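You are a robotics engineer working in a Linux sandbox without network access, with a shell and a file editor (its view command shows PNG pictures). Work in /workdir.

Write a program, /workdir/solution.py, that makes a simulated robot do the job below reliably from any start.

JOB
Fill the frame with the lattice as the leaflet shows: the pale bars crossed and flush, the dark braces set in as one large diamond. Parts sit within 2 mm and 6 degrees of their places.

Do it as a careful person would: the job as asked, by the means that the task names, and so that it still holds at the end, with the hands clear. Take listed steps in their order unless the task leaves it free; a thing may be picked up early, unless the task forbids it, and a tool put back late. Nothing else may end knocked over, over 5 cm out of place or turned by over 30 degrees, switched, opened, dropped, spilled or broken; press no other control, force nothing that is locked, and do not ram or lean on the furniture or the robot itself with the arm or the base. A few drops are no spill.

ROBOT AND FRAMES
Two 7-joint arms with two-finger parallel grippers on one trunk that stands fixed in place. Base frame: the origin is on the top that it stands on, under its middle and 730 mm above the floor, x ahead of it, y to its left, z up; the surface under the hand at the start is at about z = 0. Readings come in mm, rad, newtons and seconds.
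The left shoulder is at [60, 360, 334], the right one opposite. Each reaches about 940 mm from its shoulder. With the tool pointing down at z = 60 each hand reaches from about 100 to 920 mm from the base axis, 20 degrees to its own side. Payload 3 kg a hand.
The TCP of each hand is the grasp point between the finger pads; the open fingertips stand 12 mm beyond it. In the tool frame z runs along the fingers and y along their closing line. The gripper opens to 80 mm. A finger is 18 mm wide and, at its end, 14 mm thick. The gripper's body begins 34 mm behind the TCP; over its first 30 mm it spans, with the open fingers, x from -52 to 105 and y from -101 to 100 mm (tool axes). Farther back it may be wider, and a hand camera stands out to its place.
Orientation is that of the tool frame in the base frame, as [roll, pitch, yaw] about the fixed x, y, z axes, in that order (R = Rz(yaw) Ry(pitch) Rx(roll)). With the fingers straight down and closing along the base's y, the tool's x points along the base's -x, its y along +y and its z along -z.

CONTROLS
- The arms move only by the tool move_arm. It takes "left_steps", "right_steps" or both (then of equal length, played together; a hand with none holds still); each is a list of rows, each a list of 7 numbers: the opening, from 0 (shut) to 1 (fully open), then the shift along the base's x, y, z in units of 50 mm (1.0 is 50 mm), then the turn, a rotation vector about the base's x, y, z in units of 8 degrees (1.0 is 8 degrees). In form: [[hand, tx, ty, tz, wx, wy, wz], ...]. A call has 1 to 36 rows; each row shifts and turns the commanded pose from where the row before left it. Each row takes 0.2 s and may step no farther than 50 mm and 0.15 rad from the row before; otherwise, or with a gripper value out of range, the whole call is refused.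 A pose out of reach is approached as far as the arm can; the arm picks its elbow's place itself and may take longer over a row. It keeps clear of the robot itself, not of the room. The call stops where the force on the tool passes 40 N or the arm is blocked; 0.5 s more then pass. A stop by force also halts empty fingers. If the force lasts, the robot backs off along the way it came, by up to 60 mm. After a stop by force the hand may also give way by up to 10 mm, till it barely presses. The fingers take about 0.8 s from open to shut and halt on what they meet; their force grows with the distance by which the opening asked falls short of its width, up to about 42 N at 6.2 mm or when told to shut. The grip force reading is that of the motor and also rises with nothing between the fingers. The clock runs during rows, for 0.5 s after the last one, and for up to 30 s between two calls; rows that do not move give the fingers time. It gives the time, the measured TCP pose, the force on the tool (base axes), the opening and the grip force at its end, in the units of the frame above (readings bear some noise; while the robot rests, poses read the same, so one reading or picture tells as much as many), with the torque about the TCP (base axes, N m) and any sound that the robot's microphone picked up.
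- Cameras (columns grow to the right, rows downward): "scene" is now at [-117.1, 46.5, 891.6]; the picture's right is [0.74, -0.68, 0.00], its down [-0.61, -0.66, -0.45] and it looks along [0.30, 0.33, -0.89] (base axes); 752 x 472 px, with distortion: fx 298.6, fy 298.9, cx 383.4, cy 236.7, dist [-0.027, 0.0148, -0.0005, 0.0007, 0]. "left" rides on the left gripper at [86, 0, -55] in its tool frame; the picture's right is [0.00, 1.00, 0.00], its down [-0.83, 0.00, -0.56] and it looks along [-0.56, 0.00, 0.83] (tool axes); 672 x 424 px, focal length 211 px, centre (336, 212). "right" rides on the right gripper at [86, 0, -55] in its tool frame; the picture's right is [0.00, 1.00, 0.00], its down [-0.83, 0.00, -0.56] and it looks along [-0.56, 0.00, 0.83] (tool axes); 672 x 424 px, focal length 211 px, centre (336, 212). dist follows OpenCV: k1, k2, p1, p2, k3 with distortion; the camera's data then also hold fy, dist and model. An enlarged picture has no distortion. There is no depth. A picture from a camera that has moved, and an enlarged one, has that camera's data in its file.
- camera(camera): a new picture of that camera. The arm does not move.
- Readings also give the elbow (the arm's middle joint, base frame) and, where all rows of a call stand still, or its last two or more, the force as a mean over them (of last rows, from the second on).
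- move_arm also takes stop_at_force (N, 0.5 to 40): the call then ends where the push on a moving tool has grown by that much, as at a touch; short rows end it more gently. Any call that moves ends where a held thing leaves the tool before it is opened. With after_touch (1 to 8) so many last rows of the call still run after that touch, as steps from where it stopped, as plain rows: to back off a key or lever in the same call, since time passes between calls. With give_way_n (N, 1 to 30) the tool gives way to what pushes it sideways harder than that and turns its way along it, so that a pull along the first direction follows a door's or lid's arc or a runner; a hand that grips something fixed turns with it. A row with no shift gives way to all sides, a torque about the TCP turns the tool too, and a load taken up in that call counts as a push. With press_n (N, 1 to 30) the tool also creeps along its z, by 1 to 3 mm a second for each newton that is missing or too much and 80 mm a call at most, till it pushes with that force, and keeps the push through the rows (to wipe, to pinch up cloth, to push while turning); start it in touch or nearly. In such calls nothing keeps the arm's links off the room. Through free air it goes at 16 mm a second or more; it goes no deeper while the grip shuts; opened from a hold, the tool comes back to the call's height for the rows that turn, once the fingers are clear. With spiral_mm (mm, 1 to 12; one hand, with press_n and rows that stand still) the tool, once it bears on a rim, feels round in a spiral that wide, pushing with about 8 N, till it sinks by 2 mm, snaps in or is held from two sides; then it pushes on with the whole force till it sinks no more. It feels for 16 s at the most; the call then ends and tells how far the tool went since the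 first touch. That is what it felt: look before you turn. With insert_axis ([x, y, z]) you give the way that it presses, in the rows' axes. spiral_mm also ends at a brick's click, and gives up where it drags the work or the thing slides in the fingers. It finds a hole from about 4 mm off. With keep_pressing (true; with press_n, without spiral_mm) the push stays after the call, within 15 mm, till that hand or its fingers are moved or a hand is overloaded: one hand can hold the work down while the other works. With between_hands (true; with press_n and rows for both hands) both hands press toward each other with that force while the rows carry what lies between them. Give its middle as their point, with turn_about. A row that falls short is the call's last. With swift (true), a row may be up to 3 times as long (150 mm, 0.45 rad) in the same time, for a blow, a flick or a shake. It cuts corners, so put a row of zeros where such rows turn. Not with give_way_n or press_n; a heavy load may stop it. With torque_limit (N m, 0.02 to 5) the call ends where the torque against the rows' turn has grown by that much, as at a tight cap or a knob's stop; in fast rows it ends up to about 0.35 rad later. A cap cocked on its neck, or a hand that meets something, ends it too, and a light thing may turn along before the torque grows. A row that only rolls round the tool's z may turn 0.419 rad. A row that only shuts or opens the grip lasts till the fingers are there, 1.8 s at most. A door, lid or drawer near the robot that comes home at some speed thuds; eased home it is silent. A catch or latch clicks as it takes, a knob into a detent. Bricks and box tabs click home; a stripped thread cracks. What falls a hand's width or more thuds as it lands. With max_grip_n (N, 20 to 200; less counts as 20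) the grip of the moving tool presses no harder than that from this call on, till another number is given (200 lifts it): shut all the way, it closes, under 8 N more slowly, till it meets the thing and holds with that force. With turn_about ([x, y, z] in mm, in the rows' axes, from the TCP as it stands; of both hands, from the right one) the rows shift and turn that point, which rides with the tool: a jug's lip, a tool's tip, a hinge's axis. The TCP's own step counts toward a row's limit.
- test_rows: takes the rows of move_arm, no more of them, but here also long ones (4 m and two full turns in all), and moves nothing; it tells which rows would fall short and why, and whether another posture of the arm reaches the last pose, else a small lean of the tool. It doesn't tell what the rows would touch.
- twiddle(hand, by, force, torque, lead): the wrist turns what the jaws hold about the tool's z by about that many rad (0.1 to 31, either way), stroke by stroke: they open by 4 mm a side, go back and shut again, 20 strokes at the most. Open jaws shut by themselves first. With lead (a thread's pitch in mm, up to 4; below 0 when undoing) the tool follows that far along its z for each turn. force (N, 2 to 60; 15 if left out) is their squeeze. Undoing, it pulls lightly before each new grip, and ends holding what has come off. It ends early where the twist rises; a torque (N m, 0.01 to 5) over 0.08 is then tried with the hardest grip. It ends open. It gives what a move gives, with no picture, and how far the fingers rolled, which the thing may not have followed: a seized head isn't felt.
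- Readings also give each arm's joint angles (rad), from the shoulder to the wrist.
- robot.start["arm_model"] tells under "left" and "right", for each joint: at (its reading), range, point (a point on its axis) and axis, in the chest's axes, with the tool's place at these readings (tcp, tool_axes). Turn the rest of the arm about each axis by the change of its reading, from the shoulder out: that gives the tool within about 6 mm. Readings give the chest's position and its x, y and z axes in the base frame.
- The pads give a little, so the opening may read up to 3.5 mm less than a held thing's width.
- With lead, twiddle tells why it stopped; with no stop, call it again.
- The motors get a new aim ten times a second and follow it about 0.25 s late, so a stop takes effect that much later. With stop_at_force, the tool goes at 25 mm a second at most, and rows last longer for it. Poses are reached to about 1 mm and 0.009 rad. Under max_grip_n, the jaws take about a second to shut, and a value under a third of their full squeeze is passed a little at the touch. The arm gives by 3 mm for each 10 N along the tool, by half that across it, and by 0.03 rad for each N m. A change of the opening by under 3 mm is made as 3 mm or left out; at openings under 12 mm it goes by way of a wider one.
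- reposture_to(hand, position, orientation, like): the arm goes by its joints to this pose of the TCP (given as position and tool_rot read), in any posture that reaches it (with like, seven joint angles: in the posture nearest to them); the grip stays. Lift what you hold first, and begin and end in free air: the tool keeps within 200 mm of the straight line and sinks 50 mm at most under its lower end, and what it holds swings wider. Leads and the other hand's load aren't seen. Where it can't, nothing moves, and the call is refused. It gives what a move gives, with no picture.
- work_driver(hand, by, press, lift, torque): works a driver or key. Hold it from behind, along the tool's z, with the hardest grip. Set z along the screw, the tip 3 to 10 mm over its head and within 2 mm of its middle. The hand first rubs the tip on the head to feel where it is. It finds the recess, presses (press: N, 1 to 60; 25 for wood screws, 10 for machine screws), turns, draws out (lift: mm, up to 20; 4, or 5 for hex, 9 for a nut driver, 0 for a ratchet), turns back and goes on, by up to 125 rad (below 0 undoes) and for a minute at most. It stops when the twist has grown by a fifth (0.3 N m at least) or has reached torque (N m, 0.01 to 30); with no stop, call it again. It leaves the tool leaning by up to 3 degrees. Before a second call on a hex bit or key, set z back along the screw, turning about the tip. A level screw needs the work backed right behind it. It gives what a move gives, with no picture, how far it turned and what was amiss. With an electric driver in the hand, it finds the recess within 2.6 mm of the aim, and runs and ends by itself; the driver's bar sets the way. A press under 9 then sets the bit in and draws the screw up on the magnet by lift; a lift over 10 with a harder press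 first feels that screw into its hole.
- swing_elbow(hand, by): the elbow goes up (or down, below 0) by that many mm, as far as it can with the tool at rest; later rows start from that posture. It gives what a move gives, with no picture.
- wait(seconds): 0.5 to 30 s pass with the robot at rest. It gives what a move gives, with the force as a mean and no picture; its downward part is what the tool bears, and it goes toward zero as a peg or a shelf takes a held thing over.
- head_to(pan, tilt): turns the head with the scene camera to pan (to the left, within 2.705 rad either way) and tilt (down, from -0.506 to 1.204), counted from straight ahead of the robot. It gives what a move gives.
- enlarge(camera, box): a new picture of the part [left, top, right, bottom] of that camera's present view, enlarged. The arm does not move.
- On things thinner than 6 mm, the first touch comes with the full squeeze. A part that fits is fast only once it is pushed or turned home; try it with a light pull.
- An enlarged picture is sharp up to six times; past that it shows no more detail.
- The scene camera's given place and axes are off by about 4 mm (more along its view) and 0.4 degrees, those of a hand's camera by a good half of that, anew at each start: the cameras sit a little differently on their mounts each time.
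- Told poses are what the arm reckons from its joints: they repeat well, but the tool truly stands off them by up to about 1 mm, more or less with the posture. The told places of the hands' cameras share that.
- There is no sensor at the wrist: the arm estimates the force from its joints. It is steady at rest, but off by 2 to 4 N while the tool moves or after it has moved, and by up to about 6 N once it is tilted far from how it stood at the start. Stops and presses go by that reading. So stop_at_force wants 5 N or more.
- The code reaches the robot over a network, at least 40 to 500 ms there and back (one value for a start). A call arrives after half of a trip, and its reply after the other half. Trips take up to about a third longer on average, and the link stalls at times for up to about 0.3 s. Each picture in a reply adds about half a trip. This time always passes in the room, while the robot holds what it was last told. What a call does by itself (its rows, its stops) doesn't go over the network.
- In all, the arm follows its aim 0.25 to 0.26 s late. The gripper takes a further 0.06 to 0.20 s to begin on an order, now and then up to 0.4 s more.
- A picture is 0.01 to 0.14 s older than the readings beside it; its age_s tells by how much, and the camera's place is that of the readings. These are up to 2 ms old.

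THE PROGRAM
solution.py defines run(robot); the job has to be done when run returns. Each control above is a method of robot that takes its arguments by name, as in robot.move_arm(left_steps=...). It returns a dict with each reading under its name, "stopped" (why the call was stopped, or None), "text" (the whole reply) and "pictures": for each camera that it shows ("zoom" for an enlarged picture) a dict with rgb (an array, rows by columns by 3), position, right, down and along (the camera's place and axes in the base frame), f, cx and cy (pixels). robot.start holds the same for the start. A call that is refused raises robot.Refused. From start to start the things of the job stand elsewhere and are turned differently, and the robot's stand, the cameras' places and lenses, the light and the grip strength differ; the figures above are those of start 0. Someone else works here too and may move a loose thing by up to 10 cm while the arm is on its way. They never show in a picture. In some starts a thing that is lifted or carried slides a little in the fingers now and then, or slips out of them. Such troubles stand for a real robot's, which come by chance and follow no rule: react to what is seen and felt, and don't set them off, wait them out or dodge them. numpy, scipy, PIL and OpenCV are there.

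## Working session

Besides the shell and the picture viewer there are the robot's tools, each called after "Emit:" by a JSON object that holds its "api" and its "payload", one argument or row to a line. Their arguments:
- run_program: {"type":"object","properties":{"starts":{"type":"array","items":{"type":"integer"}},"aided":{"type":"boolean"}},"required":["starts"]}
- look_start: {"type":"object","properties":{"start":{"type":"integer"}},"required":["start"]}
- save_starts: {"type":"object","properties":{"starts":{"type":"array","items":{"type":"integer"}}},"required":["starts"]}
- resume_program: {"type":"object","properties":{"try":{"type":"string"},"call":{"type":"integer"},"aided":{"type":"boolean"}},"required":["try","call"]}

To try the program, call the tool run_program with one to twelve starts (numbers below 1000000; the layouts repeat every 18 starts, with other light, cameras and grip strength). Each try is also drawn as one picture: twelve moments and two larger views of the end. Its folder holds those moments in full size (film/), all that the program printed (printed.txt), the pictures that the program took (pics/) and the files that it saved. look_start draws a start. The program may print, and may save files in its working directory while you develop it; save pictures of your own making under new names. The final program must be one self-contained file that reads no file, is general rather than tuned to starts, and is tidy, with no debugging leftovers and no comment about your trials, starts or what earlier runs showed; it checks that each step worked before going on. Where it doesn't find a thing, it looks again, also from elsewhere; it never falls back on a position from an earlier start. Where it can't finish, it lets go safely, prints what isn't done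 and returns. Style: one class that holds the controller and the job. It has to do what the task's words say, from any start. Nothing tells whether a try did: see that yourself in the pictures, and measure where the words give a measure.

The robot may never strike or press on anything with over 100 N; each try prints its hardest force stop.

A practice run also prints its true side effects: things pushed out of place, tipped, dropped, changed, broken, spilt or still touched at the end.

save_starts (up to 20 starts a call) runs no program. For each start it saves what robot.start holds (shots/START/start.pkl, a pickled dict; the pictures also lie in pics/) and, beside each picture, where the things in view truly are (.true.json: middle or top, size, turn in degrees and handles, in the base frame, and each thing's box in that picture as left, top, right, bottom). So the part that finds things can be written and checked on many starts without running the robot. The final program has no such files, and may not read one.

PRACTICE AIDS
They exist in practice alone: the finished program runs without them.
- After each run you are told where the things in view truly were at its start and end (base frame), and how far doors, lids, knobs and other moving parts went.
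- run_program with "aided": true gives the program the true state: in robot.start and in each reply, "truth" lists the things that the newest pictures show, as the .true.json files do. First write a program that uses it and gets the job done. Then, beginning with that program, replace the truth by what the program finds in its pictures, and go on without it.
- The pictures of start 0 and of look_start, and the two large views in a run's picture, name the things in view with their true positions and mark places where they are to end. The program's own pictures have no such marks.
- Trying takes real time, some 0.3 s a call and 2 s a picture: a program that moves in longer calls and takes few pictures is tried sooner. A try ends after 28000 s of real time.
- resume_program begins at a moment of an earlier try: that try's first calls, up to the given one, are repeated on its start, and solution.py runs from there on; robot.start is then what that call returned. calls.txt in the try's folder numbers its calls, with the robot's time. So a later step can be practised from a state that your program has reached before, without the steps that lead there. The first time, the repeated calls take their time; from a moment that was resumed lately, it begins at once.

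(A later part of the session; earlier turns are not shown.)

```bash
cd /workdir; cat src/40_fit.py src/45_parts.py src/50_map.py
```

```text
    # ------------------------------------------------------------- model fitting

    def trace(self, view, field, pose, points, along, inside, reach):
        """Find a model's edges in a picture: where field rises towards their inner side, within reach pixels.

        Gives the model points that met an edge, the edges' normals and places, and their steepness.
        """
        at, ahead, within = (self.project(view, carry(pose, p)) for p in (points, points + along, points + inside))
        normal = (ahead - at)[:, ::-1] * [1, -1]
        normal *= (np.sign(np.sum(normal * (within - at), axis=1)) / (length(normal, axis=1) + 1e-9))[:, None]
        steps = np.arange(-reach - 2, reach + 2.1, 0.5)
        probes = np.float32(at[:, None] + steps[:, None] * normal[:, None])
        profile = cv2.remap(field, probes[..., 0], probes[..., 1], cv2.INTER_LINEAR, borderValue=math.nan)
        slope = ndimage.gaussian_filter1d(profile, 1.6, axis=1, order=1, mode="nearest") * 2
        seen = np.isfinite(slope).all(axis=1)
        slope = np.nan_to_num(slope)
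        best = 4 + np.argmax((slope * (1 - 0.5 * (steps / (reach + 2)) ** 2))[:, 4:-4], axis=1)
        before, peak, after = (slope[np.arange(len(at)), best + k] for k in (-1, 0, 1))
        offset = steps[best] + np.clip(0.25 * (after - before) / np.maximum(2 * peak - before - after, 1e-6), -0.5, 0.5)
        place = np.sum(normal * at, axis=1) + offset
        return SimpleNamespace(view=view, points=points[seen], normal=normal[seen], place=place[seen], steep=peak[seen])

    @staticmethod
    def settle(state, spread, traces, in_camera, slack):
        """Adjust state, expected within spread of zero, till the model's edges lie on the traced ones.

        in_camera(state, view) is the model's pose in a camera. Also gives each edge point's miss in pixels.
        """
        def misses(trial):
            local = [carry(in_camera(trial, t.view), t.points) for t in traces]
            return np.concatenate([np.sum((t.view.centre + t.view.f * p[:, :2] / p[:, 2:]) * t.normal, axis=1) - t.place
                                   for t, p in zip(traces, local)])

        trust = np.concatenate([t.trust for t in traces])
        miss = misses(state)
        slope = np.array([misses(state + nudge) - miss for nudge in np.eye(len(state)) * 0.01]).T * 100
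        prior, step = np.diag(np.array(spread, float) ** -2), np.zeros(len(state))
        for width in slack * np.array([2.0, 1.0, 0.5, 0.3, 0.3]):
            weight = trust / (1 + ((miss + slope @ step) / width) ** 2) ** 2
            step = -np.linalg.solve(slope.T * weight @ slope + prior, slope.T @ (weight * miss) + prior @ state)
        return state + step, miss + slope @ step

    def floor_edges(self, view, frame):
        """Points on the outlines of the green floor that the view sees in each empty cell."""
        eye = (inverse(frame) @ self.eye(view))[:3, 3]
        points, along, inside = [], [], []
        for low, high in self.open_cells():
            thrown = [eye[:2] + (corner - eye[:2]) * (eye[2] - FLOOR_Z) / (eye[2] - TOP_Z + 0.4) for corner in (low, high)]
            seen = np.maximum(low, thrown[0]), np.minimum(high, thrown[1])
            if (seen[1] - seen[0]).min() < 8:
                continue
            for axis, side in itertools.product((0, 1), (0, 1)):
                edge = np.zeros((max(2, int((seen[1] - seen[0])[1 - axis] / 3)), 3))
                edge[:, 1 - axis] = np.linspace(seen[0][1 - axis] + 3, seen[1][1 - axis] - 3, len(edge))
                edge[:, axis], edge[:, 2] = seen[side][axis], FLOOR_Z
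                if seen[side][axis] == thrown[side][axis]:
                    edge = eye + (edge - eye) * (eye[2] - TOP_Z + 0.4) / (eye[2] - FLOOR_Z)
                points.append(edge)
                along.append(np.tile(np.eye(3)[1 - axis], (len(edge), 1)))
                inside.append(np.tile(np.eye(3)[axis] * (1 - 2 * side), (len(edge), 1)))
        return [np.concatenate(rows or [np.zeros((0, 3))]) for rows in (points, along, inside)]

    def open_cells(self):
        """The lower and upper corners of the cells between the bars that are in, without those that have a brace."""
        walls = [[-INNER - THICK / 2, INNER + THICK / 2] for _ in range(2)]
        for place in self.places:
            if place.done and place.kind == "bar":
                across = int(abs(place.pose[0, 0]) > 0.5)
                walls[across].append(place.pose[across, 3])
        braces = [place.pose[:2, 3] for place in self.places if place.done and place.kind == "brace"]
        for xs, ys in itertools.product(*(itertools.pairwise(sorted(wall)) for wall in walls)):
            low, high = np.array([xs[0], ys[0]]) + THICK / 2, np.array([xs[1], ys[1]]) - THICK / 2
            if not any((low < brace).all() and (brace < high).all() for brace in braces):
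                yield low, high

    def trace_floor(self, view, frame, reach):
        found = self.trace(view, -self.likeness(view, "held"), frame, *self.floor_edges(view, frame), reach)
        found.trust = np.clip(found.steep / 0.05 - 0.5, 0, 1)
        return found

    def fit_frame(self, view, frame, spread=(5, 5, 1.5, 0.3, 0.3, 2), reaches=(24, 12, 6, 3)):
        """The frame's pose as this view has it; None where its floor is not there."""
        state = np.zeros(6)
        for reach in reaches:
            found = self.trace_floor(view, frame @ screw(state), reach)
            if found.trust.sum() < 20:
                return None
            state, miss = self.settle(state, spread, [found], lambda s, v: inverse(self.eye(v)) @ frame @ screw(s), reach)
        return frame @ screw(state) if np.sum(found.trust * (np.abs(miss) < 2.5)) > 0.35 * len(miss) else None

    def fit_mount(self, views):
        """Find how a hand's camera sits on its mount, from views of the frame with the wrist turned differently."""
        hand, frame, state = views[0].hand, self.frame, np.zeros(12)
        for reach in (20, 10, 5, 3):
            found = [self.trace_floor(view, frame @ screw(state[:6]), reach) for view in views]
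            state, miss = self.settle(state, (8, 8, 0.05, 0.05, 0.05, 2, 2, 2, 5, 0.25, 0.25, 0.25), found,
                                      lambda s, v: inverse(v.told @ screw(s[6:])) @ frame @ screw(s[:6]), reach)
            self.mount[hand] = screw(state[6:])
        self.frame = frame @ shift(*state[:2]) @ turn(z=state[5])
        return np.mean(np.abs(miss) < 2.0) > 0.6

    # -------------------------------------------------------------- finding parts

    def region(self, view, pose, corners, margin=0):
        """The pixels that a convex body with these corners covers."""
        mask = np.zeros(view.rgb.shape[:2], np.uint8)
        points = carry(pose, corners)
        if carry(inverse(self.eye(view)), points)[:, 2].min() > 5:
            hull = np.int32(cv2.convexHull(np.float32(self.project(view, points))).round())
            cv2.polylines(cv2.fillConvexPoly(mask, hull, 1), [hull], True, 1, 2 * margin + 1)
        return mask > 0

    def learn_tint(self, view):
        """Take the grey board, which is the bluest thing round the frame, as this camera's colour reference."""
        logs = np.log(cv2.GaussianBlur(view.rgb, (0, 0), 1.5))
        ring = [self.region(view, self.frame, grid((-130, 160), ys, [BOARD_Z])) for ys in ((-185, -130), (130, 170))]
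        board = logs[ring[0] | ring[1]]
        blue = board[:, 2] - board[:, 0]
        self.tint[view.hand] = np.median(board[blue >= np.percentile(blue, 40)], axis=0)

    def colours(self, view, blur=0.8):
        """Redness, blueness and brightness of a picture, as logarithms relative to the board's."""
        red, green, blue = cv2.split(np.log(cv2.GaussianBlur(view.rgb, (0, 0), blur)) - self.tint[view.hand])
        return red - green, blue - green, green

    def likeness(self, view, kind):
        """How much each pixel looks like a brace, like the lit face of a bar, or like a held part over the green floor."""
        if kind == "held":
            return cv2.GaussianBlur(view.rgb[..., 0] - view.rgb[..., 1], (0, 0), 0.8) * (2.5 / view.rgb[..., 1].mean())
        if kind not in view.likeness:
            red, blue, bright = self.colours(view)
            if kind == "brace":
                score = np.minimum(20 * (red + blue) + 8 * red - 3 * bright - 4.4, 25 * (red - 0.12))
            else:
                score = np.minimum.reduce([20 * (bright - 0.27), 80 * (0.175 - red), 60 * (red - 0.02)])
            view.likeness[kind] = 0.5 + 0.5 * np.tanh(score / 2)
        return view.likeness[kind]

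    @staticmethod
    def corners(kind):
        """A part's corners: its upper and lower edges are chamfered, and a brace is pointed at both ends."""
        rings = []
        for top, cut in ((TALL / 2 - CHAMFER, 0), (TALL / 2, CHAMFER)):
            half, side = LENGTH[kind] / 2 - cut, THICK / 2 - cut
            if kind == "brace":
                rings.append(grid((0.4 * cut - half, half - 0.4 * cut), [0], (-top, top)))
                half = LENGTH[kind] / 2 - THICK / 2
            rings.append(grid((-half, half), (-side, side), (-top, top)))
        return np.concatenate(rings)

    def outline(self, view, kind, pose, whole):
        """Points round a part as the view sees it, or round its upper face only, with their edges' directions."""
        corners = self.corners(kind)
        if not whole:
            up = 1 if self.lies_flat(pose) else 2
            corners = grid(*((-size, size) for size in corners.max(axis=0) - CHAMFER / 2))
            corners = corners[corners[:, up] * pose[2, up] > 0]
        hull = cv2.convexHull(np.float32(self.project(view, carry(pose, corners))), returnPoints=False)[:, 0]
        points, along = [], []
        for start, end in zip(corners[hull], corners[np.roll(hull, 1)]):
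            size = length(end - start)
            count = int(np.clip(size / 0.8, 1, max(6, size / 2.5)))
            points += [start + (end - start) * (k + 1) / (count + 1) for k in range(count)]
            along += [(end - start) / size] * count
        points = np.array(points)
        return points, np.array(along), (corners.mean(axis=0) - points) * 0.1

    def in_sight(self, view, points):
        """Which points no step of the ground hides from a view."""
        rays = self.eye(view)[:3, 3] - points
        probes = points + rays / length(rays, axis=1, keepdims=True) * np.array([3.0, 6.0, 9.0, 13.0])[:, None, None]
        return (self.heights(self.ground, probes) < probes[..., 2] + 0.5).all(axis=0)

    def fit_part(self, kind, pose, views, spread, reaches=(6, 3, 1.5, 1), fingers=None):
        """A part's pose refined in these views, and the share of its outline that they bear out.

        The reaches are in mm. Of a loose bar only the lit upper face stands out. A part that is held by a tool
        at the pose fingers is seen whole against the green floor, as far as it sticks out towards the camera.
        """
        state, share, held = np.zeros(6), 0.0, fingers is not None
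        for reach in reaches:
            now, found = pose @ screw(state), []
            for view in views:
                scale = view.f / max(carry(inverse(self.eye(view)), now[None, :3, 3])[0, 2], 40.0)
                edges = self.outline(view, kind, now, whole=held or kind == "brace")
                points = carry(now, edges[0])
                keep = carry(inverse(fingers), points)[:, 0] > PAD_HALF + 3 if held else self.in_sight(view, points)
                if keep.sum() < 9:
                    continue
                seen = self.trace(view, self.likeness(view, "held" if held else kind), now,
                                  *(rows[keep] for rows in edges), max(2, round(reach * scale)))
                seen.weight = np.where(np.abs(seen.points[:, 0]) > LENGTH[kind] / 2 - 2, 3.0, 1.0)
                seen.clear, seen.scale = np.clip(seen.steep / 0.06 - 0.5, 0, 1), np.full(len(seen.steep), scale)
                seen.trust = seen.clear * seen.weight * 25 / keep.sum()
                seen.clear *= 1.0 if held else keep.mean() ** 0.4
                found += [seen] * (len(seen.points) > 8)
            if not found:
                return pose, 0.0
            clear, scale, weight = (np.concatenate([vars(seen)[name] for seen in found]) for name in ("clear", "scale", "weight"))
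            state, miss = self.settle(state, spread, found, lambda s, v: inverse(self.eye(v)) @ pose @ screw(s),
                                      max(3.0, reach * scale.mean()))
            share = np.average(clear * np.exp(-(miss / (0.8 + 0.8 * scale)) ** 2), weights=weight if kind == "bar" else None)
        return pose @ screw(state), share

    def fit_lengthwise(self, kind, pose, slides, *how, **options):
        """The best of the fits that begin so far along the part; a far one has to be clearly better."""
        fits = [self.fit_part(kind, pose @ shift(slide), *how, **options) for slide in slides]
        return max(fits, key=lambda fit: fit[1] - 0.002 * length(fit[0][:3, 3] - pose[:3, 3]))

    @staticmethod
    def lies_flat(pose):
        return abs(pose[2, 1]) > abs(pose[2, 2])

    def resting(self, kind, line, flat):
        """The ways a part may rest along the pose line, on its edge or flat: leaning on a step, or level."""
        foot = grid(np.linspace(-0.48, 0.48, 49) * LENGTH[kind], np.linspace(-7, 7, 7) if flat else (-0.1, 0.1), [0])
        line = shift(*line[:2, 3]) @ turn(z=heading(line[:2, 0]))
        foot[:, 2] = self.heights(self.ground, carry(line, foot if flat else foot * [1, 0, 0]))
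        faces = ConvexHull(np.r_[foot, [[0, 0, -10]]]).equations
        faces = faces[faces[:, 2] > 0.1]
        *normal, offset = faces[np.argmin(-faces[:, 3] / faces[:, 2] - 0.01 * faces[:, 2])]
        lean = turn(y=heading([normal[2], normal[0]])) @ turn(x=-math.degrees(math.asin(normal[1])))
        bases = [shift(z=-offset / normal[2]) @ lean] if normal[2] > 0.8 else []
        if np.ptp(foot[:, 2]) > 0:
            bases.append(shift(z=foot[:, 2].min()))
        return [line @ base @ shift(z=(THICK if flat else TALL) / 2) @ turn(x=90 * flat) for base in bases]

    def fit_resting(self, kind, guess, views, asides, attitudes=(False, True)):
        """The resting pose near a guess that fits the views best, and its share."""
        views = [view for view in views if self.region(view, guess, self.corners(kind)).any()]
        line = shift(*guess[:2, 3]) @ turn(z=heading(guess[:2, 0]))
        fits = []
        for flat, aside in itertools.product(attitudes, asides):
            for start in self.resting(kind, line @ shift(y=aside), flat):
                leans = self.seat(start)[2, 2] < 0.9999
                height, roll, pitch = np.array([0.7, 2 if flat else 0.5, 100 / LENGTH[kind]]) * (1 if leans else 0.02)
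                spread = (10, height, 6, roll, 8, pitch) if flat else (10, 6, height, roll, pitch, 8)
                pose, share = self.fit_part(kind, start, views, spread)
                on_rails = not flat and carry(start, self.corners(kind))[:, 2].max() > BOARD_Z + TALL + 3
                fits.append((pose, share - 0.03 * leans - 0.1 * on_rails))
        return max(fits, key=lambda fit: fit[1], default=(guess, 0.0))

    def notches_up(self, pose, views):
        """The bar's pose with z towards its notched edge."""
        flat = self.lies_flat(pose)
        up = pose if flat or pose[2, 2] > 0 else pose @ turn(x=180)
        along = (np.array([-PITCH, 0, PITCH])[:, None] + [-9, -7, -1.2, 0, 1.2, 7, 9]).ravel()

        def dip(view, y, z):
            at = np.float32(self.project(view, carry(up, grid(along, [y], [z]))))[None]
            bright = cv2.remap(self.colours(view)[2], at[..., 0], at[..., 1], cv2.INTER_LINEAR, borderValue=math.nan)
            bright = bright.reshape(3, 7)
            return bright[:, [0, 1, 5, 6]].mean(axis=1) - bright[:, 2:5].mean(axis=1)

        face = math.copysign(THICK / 2, up[2, 1])
        dips = np.concatenate([dip(view, face, 4.5) - dip(view, face, -4.5) if flat else dip(view, 0, TALL / 2) - 0.05
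                               for view in views])
        dips = dips[np.isfinite(dips)]
        return up if len(dips) == 0 or np.median(dips) > 0 else up @ turn(x=180)

    def telling(self, view, kind):
        """The pixels of a view that can tell of a loose part: not the leaflets, nor fittings or seated parts like it."""
        tall = cv2.warpPerspective(self.foreign, self.homography(view, shift(*MAP_CORNER)), view.rgb.shape[1::-1])
        clear = cv2.dilate(tall, np.ones((7, 7), np.uint8)) == 0
        if kind == "bar":
            rim = self.region(view, self.frame, grid((-OUTER, OUTER), (-OUTER, OUTER), [TOP_Z]))
            for x0, x1, y0, y1, top in FITTINGS:
                clear &= rim | ~self.region(view, self.frame, grid((x0, x1), (y0, y1), (BOARD_Z, top)), 2)
        else:
            for side in range(0, 360, 90):
                clear &= ~self.region(view, self.frame @ turn(z=side), grid([OUTER], (-OUTER, OUTER), (RAIL_Z, TOP_Z)))
        for place in self.places:
            if place.done and place.kind == kind:
                clear &= ~self.region(view, self.frame @ place.pose, self.corners(kind), 2)
        return clear

    def evidence(self, views, masks, kind, corner, size, scale):
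        """A plan of the bench: how well all views agree on this kind's colour, at the height where they agree best."""
        images = [cv2.blur(np.float32(np.dstack([self.likeness(view, kind) * mask, mask])), (2, 2))
                  for view, mask in zip(views, masks)]
        best = np.zeros(size[::-1], np.float32)
        for height in (4, 9, 14, 20, 26, 34, 44):
            total = sum(self.plan_view(view, image, corner @ shift(z=height), size, scale)
                        for view, image in zip(views, images))
            best = np.maximum(best, total[..., 0] / np.maximum(total[..., 1], 1.5))
        return 0.6 * best + 0.4 * cv2.GaussianBlur(best, (0, 0), 2.0)

    @staticmethod
    def best_stripe(plan, stripe):
        """The middle, direction and fullness of the fullest stripe of this length in a plan."""
        side = int(math.hypot(*plan.shape)) + 2
        best = (0.0, None, None)
        for angle in np.arange(0, 180, 170 / stripe):
            spin = cv2.getRotationMatrix2D((plan.shape[1] / 2, plan.shape[0] / 2), angle, 1)
            spin[:, 2] += (side - np.array(plan.shape[::-1])) / 2
            _, fullness, _, at = cv2.minMaxLoc(cv2.blur(cv2.warpAffine(plan, spin, (side, side)), (stripe, 1)))
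            if fullness > best[0]:
                best = (fullness, cv2.invertAffineTransform(spin) @ [*at, 1], angle)
        return best

    def find_parts(self, views, kind):
        """All loose parts of one kind that the views show."""
        corner, size, scale = self.frame @ shift(-250, -500), (250, 500), 2.0
        masks = [self.telling(view, kind) for view in views]
        untried, found = np.ones(size[::-1], np.float32), []
        for _ in range(16):
            plan = self.evidence(views, masks, kind, corner, size, scale) * untried
            fullness, at, angle = self.best_stripe(plan, int(LENGTH[kind] / scale))
            if fullness < 0.3:
                break
            guess = corner @ shift(*at * scale, 15) @ turn(z=angle)
            pose, share = self.fit_resting(kind, guess, views, (0, -4, 4, -9, 9))
            pose, share = max((pose, share), self.fit_resting(kind, pose, views, (0, -1.5, 1.5), [self.lies_flat(pose)]),
                              key=lambda fit: fit[1])
            if kind == "bar":
                pose, share = self.fit_lengthwise(kind, pose, np.arange(-27, 28, 9), views, (6, 0.3, 0.3, 0.1, 0.1, 0.1))
            self.note(kind, fullness, unscrew(guess), pose, share)
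            if share > 0.45 and share * fullness > 0.25 and not any(self.overlap(kind, pose, other.pose) for other in found):
                found.append(SimpleNamespace(kind=kind, score=share * fullness, tries=0,
                                             pose=self.notches_up(pose, views) if kind == "bar" else pose))
                for view, mask in zip(views, masks):
                    mask &= ~self.region(view, pose, self.corners(kind), 2)
            else:
                ends = carry(inverse(corner) @ guess, grid((-LENGTH[kind] / 2, LENGTH[kind] / 2), [0], [0]))[:, :2]
                cv2.line(untried, *np.int32(np.rint(ends / scale)).tolist(), 0, 4)
        wanted = sum(place.kind == kind and not place.done for place in self.places)
        return sorted(found, key=lambda part: -part.score)[:wanted]

    @staticmethod
    def overlap(kind, pose, other):
        """Whether two poses are findings of one and the same part."""
        offset = inverse(pose) @ other
        return abs(offset[0, 3]) < LENGTH[kind] * 0.6 and length(offset[1:3, 3]) < 8 and abs(offset[0, 0]) > 0.95

    def find_leaflets(self, views):
        """For each line across the bench, how far beyond the frame's middle the bare table ends."""
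        corner, size = self.frame @ shift(BOARD[1] + 6, -700), (130, 1400)
        votes = np.zeros(size[::-1] + (2,), np.float32)
        for view in views:
            red, blue, _ = self.colours(view, 1.0)
            other = np.hypot(red - 0.22, blue + 0.28) > 0.1
            votes += self.plan_view(view, np.float32(np.dstack([other, np.ones_like(other)])), corner, size)
        taken = np.uint8(votes[..., 0] >= 0.5 * votes[..., 1])
        taken = cv2.morphologyEx(taken, cv2.MORPH_CLOSE, np.ones((5, 5), np.uint8))
        taken = cv2.morphologyEx(taken, cv2.MORPH_OPEN, np.ones((41, 25), np.uint8), borderValue=0)
        foot = np.where(taken.any(axis=1), taken.argmax(axis=1), size[0])
        self.leaflet_foot = BOARD[1] + 6 + ndimage.minimum_filter1d(ndimage.median_filter(foot, 61), 15)

    def note(self, *values):
        pass

    # ------------------------------------------------------- what is in the way

    @staticmethod
    def heights(raster, points):
        cell = np.clip(np.rint(points[..., :2] - MAP_CORNER).astype(int), 0, np.array(MAP_SIZE) - 1)
        return raster[cell[..., 1], cell[..., 0]]

    @staticmethod
    def stamp(raster, points, top):
        """Raise a height map to top over the outline of these points."""
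        hull = cv2.convexHull(np.int32(np.rint(points[:, :2] - MAP_CORNER)))
        x, y, width, height = cv2.boundingRect(hull)
        patch = raster[max(y, 0):y + height, max(x, 0):x + width]
        mask = cv2.fillConvexPoly(np.zeros(patch.shape, np.uint8), hull - [max(x, 0), max(y, 0)], 1)
        np.maximum(patch, mask * top, out=patch, casting="unsafe")

    def draw_ground(self):
        """Draw the height map of everything but the loose parts, at a pixel a millimetre."""
        y, x = np.mgrid[:MAP_SIZE[1], :MAP_SIZE[0]].astype(np.float32) + MAP_CORNER[::-1, None, None]
        into = inverse(self.frame)
        ahead, aside = (into[k, 0] * x + into[k, 1] * y + into[k, 3] for k in (0, 1))
        foot = self.leaflet_foot[np.clip(aside + 700, 0, len(self.leaflet_foot) - 1).astype(int)]
        ground = np.where(ahead >= foot, np.minimum((ahead - foot) * LEAFLET_SLOPE + 3, LEAFLET_Z), 0)
        ground[np.abs(aside) > BENCH_HALF] = LEAFLET_Z
        ground[ahead > WALL] = WALL_Z
        for arm in self.arms.values():
            ground[np.hypot(x - arm.base[0], y - arm.base[1]) < FOOT] = FOOT_Z
        self.foreign = np.uint8(ground > 0)
        for x0, x1, y0, y1, top in [BOARD, *FITTINGS, (-OUTER, OUTER, -OUTER, OUTER, TOP_Z)]:
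            ground[(ahead >= x0) & (ahead <= x1) & (aside >= y0) & (aside <= y1)] = top
        ground[np.maximum(np.abs(ahead), np.abs(aside)) < INNER] = FLOOR_Z
        self.ground = np.float32(ground)
        for place in self.places:
            if place.done:
                self.stamp(self.ground, carry(self.frame @ place.pose, self.corners(place.kind)), TOP_Z)

        self.draw_parts()

    def draw_parts(self):
        """Add the loose parts, with a tight margin for the fingers and a wide one for the rest of the hand."""
        raster = self.ground.copy()
        for part in self.parts:
            corners = carry(part.pose, self.corners(part.kind))
            self.stamp(raster, corners, corners[:, 2].max())
        self.tight, self.wide = (cv2.dilate(raster, np.ones((size, size), np.uint8)) for size in (3, 9))
        for arm in self.arms.values():
            cv2.circle(self.wide, np.int32(arm.base - MAP_CORNER).tolist(), FOOT_ROOM, FOOT_Z, cv2.FILLED)

    @staticmethod
    def hand_shape():
        """Points on the shut fingers, and on the hand's body with its camera and the wrist."""
        finger = np.concatenate([grid(np.linspace(-PAD_HALF, PAD_HALF, 5), np.linspace(0.01, thick, 4), [z])
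                                 for z, thick in ((TIP, 14), (4, 16.5), (-8, 20.5), (-22, 25))])
        body = [grid(xs, np.linspace(-101, 101, 18), [z])
                for xs, z in (((-15, -5, 5, 15), -34), ((-27, 27), -60), ((-31, 31), -100))]
        body += [grid([x], (-14, 0, 14), [z]) for x, z in ((97, -49), (109, -70), (86, -56), (74, -63), (50, -70))]
        body += [grid((-52, -41, -30), np.linspace(-35, 35, 7), (-45, -83))]
        body += [carry(turn(z=angle), grid([55], [0], (-110, -160, -210, -260))) for angle in range(0, 360, 30)]
        return np.r_[finger, finger * [1, -1, 1]], np.concatenate(body)

    def fingers(self, gaps):
        return self.finger_points + np.sign(self.finger_points) * [0, 0.5, 0] * np.reshape(gaps, (-1, 1, 1))

    def sunk(self, raster, poses, points):
        """For each pose, how deep the deepest of its points lies in a height map."""
        points = carry(poses, points)
        return (self.heights(raster, points) - points[..., 2]).max(axis=-1)

    def footprint(self, kind, flat, margin=0.0):
        """Points over a part's underside, in axes that have z up however it lies."""
        half, side, below = LENGTH[kind] / 2, (TALL if flat else THICK) / 2, (THICK if flat else TALL) / 2
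        return grid(*(np.linspace(-size, size, int(size / 2) + 2) for size in (half + margin / 2, side + margin)), [-below])

    def lift_needed(self, hand, poses):
        points, held = np.r_[self.fingers(self.gap[hand])[0], self.body_points], self.held[hand]
        if held:
            points = np.r_[points, carry(held.seat, self.footprint(held.kind, held.flat))]
        return np.maximum(self.sunk(self.wide, poses, points) + 15, 0)
```

```bash
cd /workdir; cat src/55_survey.py src/60_plan.py
```

```text
    # -------------------------------------------------------------- looking round

    def look_from(self, place, turns, box=None):
        """A picture with a hand's camera at or near this place, by the arm and the turn of the tool that suit best."""
        ways = list(itertools.product(turns, (0, 45, 90)))
        poses = np.array([shift(*place) @ shift(out) @ spin @ DOWN @ shift(*-CAMERA[:3, 3]) for spin, out in ways])
        options = [(strain + 0.3 * self.parked[hand] + 0.03 * k + ways[k][1] / 30, hand, poses[k])
                   for hand in HANDS for k, strain in enumerate(self.posture(hand, poses)[1])]
        for cost, hand, pose in sorted(options, key=lambda option: option[0])[:4]:
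            if cost < np.inf and self.travel(hand, pose):
                return self.photo(hand, box)
        return None

    def find_frame(self):
        """Look for the frame from high above, from one place after another."""
        for place in ((300, 100, 500), (330, 300, 450), (330, -150, 450), (360, 500, 450), (330, -400, 450)):
            view = self.look_from(place, [turn(y=15), turn(z=-45) @ turn(y=15), turn(z=45) @ turn(y=15)])
            frame = view and self.spot_frame(view)
            if frame is not None:
                self.frame, self.overview = frame, view
                return
        raise Surprise("the frame is nowhere to be seen")

    def calibrate(self, hand):
        """Look at the frame with the wrist turned four ways, to learn the camera's seat and colours."""
        bearing, radius = self.to_polar(hand, (self.frame @ DOWN)[None])[0, :2]
        for height in (200, 230):
            poses = [self.from_polar(hand, bearing, np.clip(radius, 350, 720), height, twist) for twist in (-120, -40, 40, 120)]
            views = [self.photo(hand, [126, 0, 546, 265]) for pose in poses if self.travel(hand, pose)]
            if len(views) > 2 and self.fit_mount(views):
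                self.learn_tint(views[1])
                return
        raise Surprise(f"the {hand} camera does not make out the frame")

    def survey(self):
        """Look along the whole board, and closely where a part was in doubt, and find the loose parts.

        Each survey looks from other places than the last.
        """
        stagger, height = (1, -1)[self.surveys % 2], 260 + 25 * (self.surveys % 3)
        self.surveys += 1
        turns = [turn(z=yaw) @ turn(y=19) for yaw in (-90, 90)]
        spots = carry(self.frame, np.array([(27 - 30 * stagger * (-1) ** k, 130 * k, height) for k in range(-3, 4)]))
        shots = [(spot, turns) for spot in spots]
        shots += [((min(x, 450) - 25, y + aside, 200), turns + [turn(y=19)]) for x, y in self.doubts[-2:] for aside in (-50, 50)]
        shots.sort(key=lambda shot: shot[0][1], reverse=self.parked["right"])
        views = [view for view in (self.look_from(*shot, WIDE) for shot in shots) if view]
        above = [view for view in views if length(view.told[:2, 3] - self.frame[:2, 3]) < 160]
        above.sort(key=lambda view: length(view.told[:2, 3] - self.frame[:2, 3]))
        if not any(self.follow_frame(view) for view in above):
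            self.overview = None
            raise Surprise("the frame is not where it was")
        self.check_places(above)
        self.find_leaflets(views + [self.overview])
        self.parts, self.doubts = [], []
        self.draw_ground()
        self.parts = [part for kind in LENGTH for part in self.find_parts(views, kind)]
        self.draw_parts()

    def follow_frame(self, view):
        """Keep up with the frame, should it have slid; False where this view does not show it near its place."""
        seen = self.fit_frame(view, self.frame)
        if seen is not None and length(unscrew(inverse(self.frame) @ seen)[[0, 1, 5]] * [1, 1, 2]) > 2:
            self.frame = shift(*seen[:2, 3]) @ turn(z=heading(seen[:2, 0]))
        return seen is not None

    def check_places(self, views):
        """Count a part as not in any more where none of these views shows its top edge in its place."""
        for place in self.places:
            edge = grid(np.linspace(-0.4, 0.4, 25) * LENGTH[place.kind], [0], [TALL / 2])
            edge = carry(self.frame @ self.seat(place.pose), edge)
            shares = []
            for view in views:
                at = np.float32(self.project(view, edge))[None]
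                field = self.likeness(view, "brace") if place.kind == "brace" else np.float32(self.greenness(view.rgb) < 0.06)
                shares.append(cv2.remap(field, at[..., 0], at[..., 1], cv2.INTER_LINEAR).mean())
            self.note("check", place.kind, place.done, shares)
            place.done = place.done and max(shares) > 0.7

    def inspect(self):
        """Look at the finished lattice from two sides."""
        turns = [turn(z=yaw) @ turn(y=19) for yaw in (-90, 90)]
        views = [self.look_from(spot, turns, WIDE) for spot in carry(self.frame, grid([0], (-30, 30), [240]))]
        views = [view for view in views if view and self.follow_frame(view)]
        if views:
            self.check_places(views)
        if not views or not all(place.done for place in self.places):
            raise Surprise("the lattice does not look complete")

    # ------------------------------------------------------------------ planning

    @staticmethod
    def seat(pose):
        """A part's pose turned about its length so that z is up, however it lies."""
        return max((pose @ turn(x=angle) for angle in (0, 90, 180, 270)), key=lambda turned: turned[2, 2])

    @staticmethod
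    def grip_table(kind, flat):
        """All the ways to take a part from above, as tool poses in its seat's axes.

        With a skewed approach, the shutting fingers turn the part into the grip. A brace can also be taken by its ends.
        """
        width, height = (TALL, THICK) if flat else (THICK, TALL)
        depth = THICK - 0.7 if flat else 12.0 if kind == "bar" else 7.0
        spots = (0, 23, 46, 69, 84) if kind == "bar" else (0, 13, 19)
        rows = []
        for pitch, flip, play in itertools.product((0, -10, 10, -18, 18, -25, 25, -35, 35, -45, 45), (0, 180), (13.0, 7.0)):
            lean = math.radians(pitch)
            tips = shift(z=height / 2 - depth + PAD_HALF * abs(math.sin(lean))) @ turn(z=flip) @ turn(y=pitch) @ DOWN
            tool, cost = tips @ shift(z=-TIP), (pitch / 25) ** 2 + (1.0 if play < 10 else 0.0)
            for spot, skew in itertools.product({*spots, *(-spot for spot in spots)}, (0, -25, 25, -45, 45)):
                twist = math.radians(abs(skew))
                gap = width / math.cos(twist) + 2 * (PAD_HALF + depth * abs(math.tan(lean))) * math.tan(twist) + play
                grip = shift(spot) @ tool
                off_centre = abs(spot) / LENGTH[kind]
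                rows.append((shift(spot) @ turn(z=skew) @ tool, grip, gap, width, abs(skew),
                             cost + 16 * off_centre ** 2 + abs(skew) / 8))
            for aside in (0.0, -4.0, 4.0) if kind == "brace" else ():
                lowest = PAD_HALF * np.clip(pitch / (10 if flat else 30), -1, 1) * math.cos(lean) * (-1 if flip else 1)
                grip = turn(z=90) @ shift(aside * (1 if flat or pitch == 0 else 0.5) - lowest) @ tool
                rows.append((grip, grip, LENGTH[kind] + play, LENGTH[kind], 0.0, cost + 2 + abs(aside) / 3))
        names = ("approach", "grip", "gap", "width", "skew", "cost")
        table = SimpleNamespace(**{name: np.array(column) for name, column in zip(names, zip(*rows))})
        table.slack = 1.2 if flat else depth - 4.0
        return table

    def reach(self, hand, tools, gaps, slack):
        """Tool poses raised till the fingers clear all things, and their costs.

        The cost is infinite where that takes more than slack, where the body is in the way, or out of reach.
        """
        rise = np.maximum(self.sunk(self.tight, tools, self.fingers(gaps)) + 0.6, 0)
        tools = tools.copy()
        tools[:, 2, 3] += rise
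        good = (rise <= slack) & (self.sunk(self.wide, tools, self.body_points) < -2)
        for other, pose in self.refused:
            if other == hand:
                good &= length((tools - pose)[:, :3] * [70, 70, 70, 1], axis=(1, 2)) > 30
        cost = np.full(len(tools), np.inf)
        if good.any():
            radius = length(tools[good, :2, 3] - self.arms[hand].base, axis=1)
            hardest = tools[good]
            hardest[radius < EASY_RADIUS, 2, 3] += HOVER
            cost[good] = 2 * self.posture(hand, hardest)[1] + (radius / 600) ** 3
        return tools, cost, rise

    def insertions(self, hand, places, grips):
        """For each grip, the cheapest way to one of these places: its cost, the place, and the part's seat there."""
        kind = places[0].kind
        tips = carry(grips, np.array([[0, 0, TIP]]))[:, 0]
        upright = (np.abs(grips[:, 1, 1]) > 0.99) & (grips[:, 2, 2] < -0.87)
        near_end = LENGTH[kind] / 2 - tips[:, 0] * np.sign(grips[:, 0, 0])
        fit = upright & (np.abs(tips[:, 0]) < (75 if kind == "bar" else 8)) & (near_end < 85)
        ways = [(place, self.frame @ self.seat(place.pose) @ turn(z=yaw)) for place in places for yaw in (0, 180)]
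        costs = np.full((len(ways), len(grips)), np.inf)
        for k, (_, seat) in enumerate(ways if fit.any() else []):
            costs[k, fit] = self.reach(hand, seat @ grips[fit], 15.0, 1.0 if kind == "bar" else 10.0)[1]
        return costs.min(axis=0), [ways[k] for k in costs.argmin(axis=0)]

    @staticmethod
    def taking_spots(kind, grips):
        """For grips on a flat part, where along it the other hand can take it over; nan where it can't."""
        away = -np.sign(grips[:, 0, 2])
        spots = carry(grips, np.array([[0, 0, TIP]]))[:, 0, 0] - away * (27 if kind == "brace" else 45)
        leaning = (np.abs(np.abs(grips[:, 0, 2]) - 0.42) < 0.08) & (np.abs(grips[:, 1, 1]) > 0.99)
        return np.where(leaning & (np.abs(spots) < LENGTH[kind] / 2 - 11), spots, math.nan)

    def onward(self, hand, places, flat):
        """For each grip of the table, the cost of what is still to do once a part is held so."""
        table = self.grips[places[0].kind, flat]
        if flat:
            return np.where(np.isnan(self.taking_spots(places[0].kind, table.grip)), RELAY, 0) + HAND_OVER + RELAY
        cost = np.full(len(table.cost), RELAY)
        square = table.skew == 0
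        cost[square] = np.minimum(self.insertions(hand, places, table.grip[square])[0], RELAY)
        return cost

    def suits(self, part, place):
        """Whether a part can go to a place as it is, or once it is stood up."""
        return part.kind == place.kind and (part.kind == "brace" or part.pose[2, 2] * place.pose[2, 2] > -0.7)

    def grasps(self, hand, part, rows=slice(None)):
        """Tool poses that take a part where it is with these rows of the grip table, their costs, and their rise."""
        flat = self.lies_flat(part.pose)
        table, seat = self.grips[part.kind, flat], self.seat(part.pose)
        tools, cost, rise = self.reach(hand, seat @ table.approach[rows], table.gap[rows], table.slack)
        turned = tools @ inverse(table.grip[rows])
        swept = self.sunk(self.ground, turned, self.footprint(part.kind, flat)) + rise
        shut = self.sunk(self.ground, tools, self.fingers(table.width[rows] + 2))
        cost[(shut > 0) | (table.skew[rows] > 0) & (swept > 1.5)] = np.inf
        return tools, cost + table.cost[rows] + rise / 2, rise

    def plan(self, places):
        """The cheapest grasp of any part that suits these places; None if there is none."""
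        parts = [part for part in self.parts if self.suits(part, places[0])]
        plans = []
        for hand, flat in itertools.product(HANDS, {self.lies_flat(part.pose) for part in parts}):
            onward = self.onward(hand, places, flat)
            for part in parts:
                if self.lies_flat(part.pose) == flat:
                    _, cost, rise = self.grasps(hand, part)
                    cost += np.where(rise > 3, np.maximum(onward, RELAY), onward)
                    row = int(np.argmin(cost))
                    plans.append(SimpleNamespace(cost=cost[row] + 10 * part.tries, hand=hand, part=part, row=row))
        return min((plan for plan in plans if plan.cost < np.inf), key=lambda plan: plan.cost, default=None)

    def free_seats(self, kind, flat):
        """Seats on bare, level board or table, with room round them for the fingers."""
        spots = carry(self.frame, grid(np.arange(-200, 150, 25), np.arange(-500, 501, 25), [0]))
        spots = spots[np.abs(carry(inverse(self.frame), spots)[:, :2]).max(axis=1) > OUTER]
        spots[:, 2] = self.heights(self.ground, spots)
        spots = spots[(spots[:, 2] <= BOARD_Z) & (self.heights(self.wide, spots) == spots[:, 2])]
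        seats = np.tile([turn(z=yaw) for yaw in range(0, 360, 30)], (len(spots), 1, 1))
        seats[:, :3, 3] = np.repeat(spots, 12, axis=0) + [0, 0, (THICK if flat else TALL) / 2]
        under = carry(seats, self.footprint(kind, flat, 8.0))
        level = (self.heights(self.wide, under) < under[..., 2] + 0.1) & (self.heights(self.ground, under) > under[..., 2] - 0.1)
        return seats[level.all(axis=1)]

    def prospects(self, seats, places, flat, count):
        """For each seat, the cost of taking a part from there to one of the places, by the best so many grips."""
        table, best = self.grips[places[0].kind, flat], np.full(len(seats), 1000.0)
        for hand in HANDS:
            ahead = self.onward(hand, places, flat) + table.cost
            ahead[(table.skew > 0) | (table.gap < table.width + 10)] = np.inf
            for row in np.argsort(ahead)[:count]:
                best = np.minimum(best, self.reach(hand, seats @ table.approach[row], table.gap[row], 1.2)[1] + ahead[row])
        return best

    def resting_place(self, hand, places):
        """The tool pose that sets the held part down where it is best taken on from; None if there is none."""
        held = self.held[hand]
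        seats = self.free_seats(held.kind, held.flat)
        tools, cost, _ = self.reach(hand, seats @ inverse(held.seat), held.width + 12, 2.5)
        cost += length(seats[:, :2, 3] - self.aim[hand][:2, 3], axis=1) / 200
        good = np.flatnonzero(cost < np.inf)
        if len(good) == 0:
            return None
        good = good[::1 + len(good) // 500]
        return seats[good[np.argmin(cost[good] + self.prospects(seats[good], places, held.flat, 4))]] @ inverse(held.seat)

    def meeting(self, giver, place):
        """Tool poses for the giver and the taker of the flat part in hand, so that it ends standing as place needs."""
        held, taker = self.held[giver], HANDS[giver == "left"]
        grip = inverse(held.seat)
        spot, away = self.taking_spots(held.kind, grip[None])[0], -np.sign(grip[0, 2])
        if np.isnan(spot):
            return None
        rolls = [roll for roll in (90, -90) if held.kind == "brace" or (turn(x=-roll) @ held.own)[2, 2] * place.pose[2, 2] > 0]
        options = []
        for roll, yaw, tilt, x, y in itertools.product(rolls, range(0, 360, 20), (35, 45, 55), (300, 360, 420), (-150, -75, 0, 75, 150)):
            seat = shift(x, y, 110) @ turn(z=yaw) @ turn(x=-math.copysign(tilt, roll))
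            taken = turn(x=roll) @ shift(spot, 0, 0.5) @ turn(z=90 + 90 * away) @ turn(y=25) @ DOWN @ shift(z=-TIP)
            options.append((seat @ grip, seat @ taken, roll))
        gives, takes, rolls = (np.array(column) for column in zip(*options))
        apart = (takes - gives)[:, 1, 2] * np.sign(self.arms[giver].base[1])
        over_frame = np.abs(carry(inverse(self.frame), gives[:, :3, 3])[:, :2]).max(axis=1) < OUTER + 40
        cost = self.reach(giver, gives, 30.0, 0.0)[1] + self.reach(taker, takes, 24.0, 0.0)[1] - 2 * apart + 3 * over_frame
        best = np.argmin(np.where(apart > 0.5, cost, np.inf))
        return (gives[best], takes[best], rolls[best]) if cost[best] < np.inf and apart[best] > 0.5 else None

    def slide(self, part, places):
        """The hand and its two poses that drag a part under the shut fingertips to where a grip can take it.

        Where no single drag does that, it is dragged towards the middle of the bench.
        The part must be off the map. It follows the fingers only part of the way.
        """
        kind, flat, seat = part.kind, self.lies_flat(part.pose), self.seat(part.pose)
        ways = np.array([(far * math.cos(angle), far * math.sin(angle), 0, 0, 0, spin) for far in (8, 16, 30, 60, 110)
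                         for angle in np.arange(16) * math.pi / 8 + math.radians(heading(self.frame[:2, 0]))
                         for spin in np.array([0, -1, 1, -2, 2, -4, 4]) * 700 / LENGTH[kind]])

        def dragged(way):
            return shift(*seat[:3, 3]) @ screw(way) @ shift(*-seat[:3, 3])

        foot = self.footprint(kind, flat, -2.0)
        paths = np.array([[dragged(way * share) @ seat for share in (0.2, 0.4, 0.65, 0.85, 1.0)] for way in ways])
        free = self.sunk(self.tight, paths, foot).max(axis=1) < max(self.sunk(self.tight, seat, foot), 0) + 1.5
        if not free.any():
            return None
        ways = ways[free]
        costs = self.prospects(paths[free, 2], places, flat, 130) + length(ways, axis=1) / 20
        costs += (costs > 1000) * length(paths[free, 2, :2, 3] - [300, 0], axis=1) / 5
        touches = np.array([seat @ shift(along * LENGTH[kind], aside, (THICK if flat else TALL) / 2) @ turn(z=yaw)
                            @ turn(y=pitch) @ DOWN @ shift(PAD_HALF * np.sign(pitch), 0, -TIP)
                            for along, aside, yaw, pitch in itertools.product(
                                (0, -0.2, 0.2, -0.38, 0.38), (0, -4, 4), range(0, 360, 30), (0, -10, 10, -18, 18, -30, 30, -42, 42))])
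        awkward = length(touches[:, :2, 3] - seat[:2, 3], axis=1) * 4 / LENGTH[kind] + 20 * (1 + touches[:, 2, 2])
        starts = {hand: self.reach(hand, touches, 0.0, 1.0)[1] + awkward for hand in HANDS}
        for way in ways[np.argsort(costs)[:15]]:
            totals = np.array([starts[hand] + self.reach(hand, dragged(way) @ touches, 0.0, 1.0)[1] for hand in HANDS])
            arm, row = np.unravel_index(np.argmin(totals), totals.shape)
            if totals[arm, row] < np.inf:
                return HANDS[arm], touches[row], dragged(way) @ touches[row]
        return None
```

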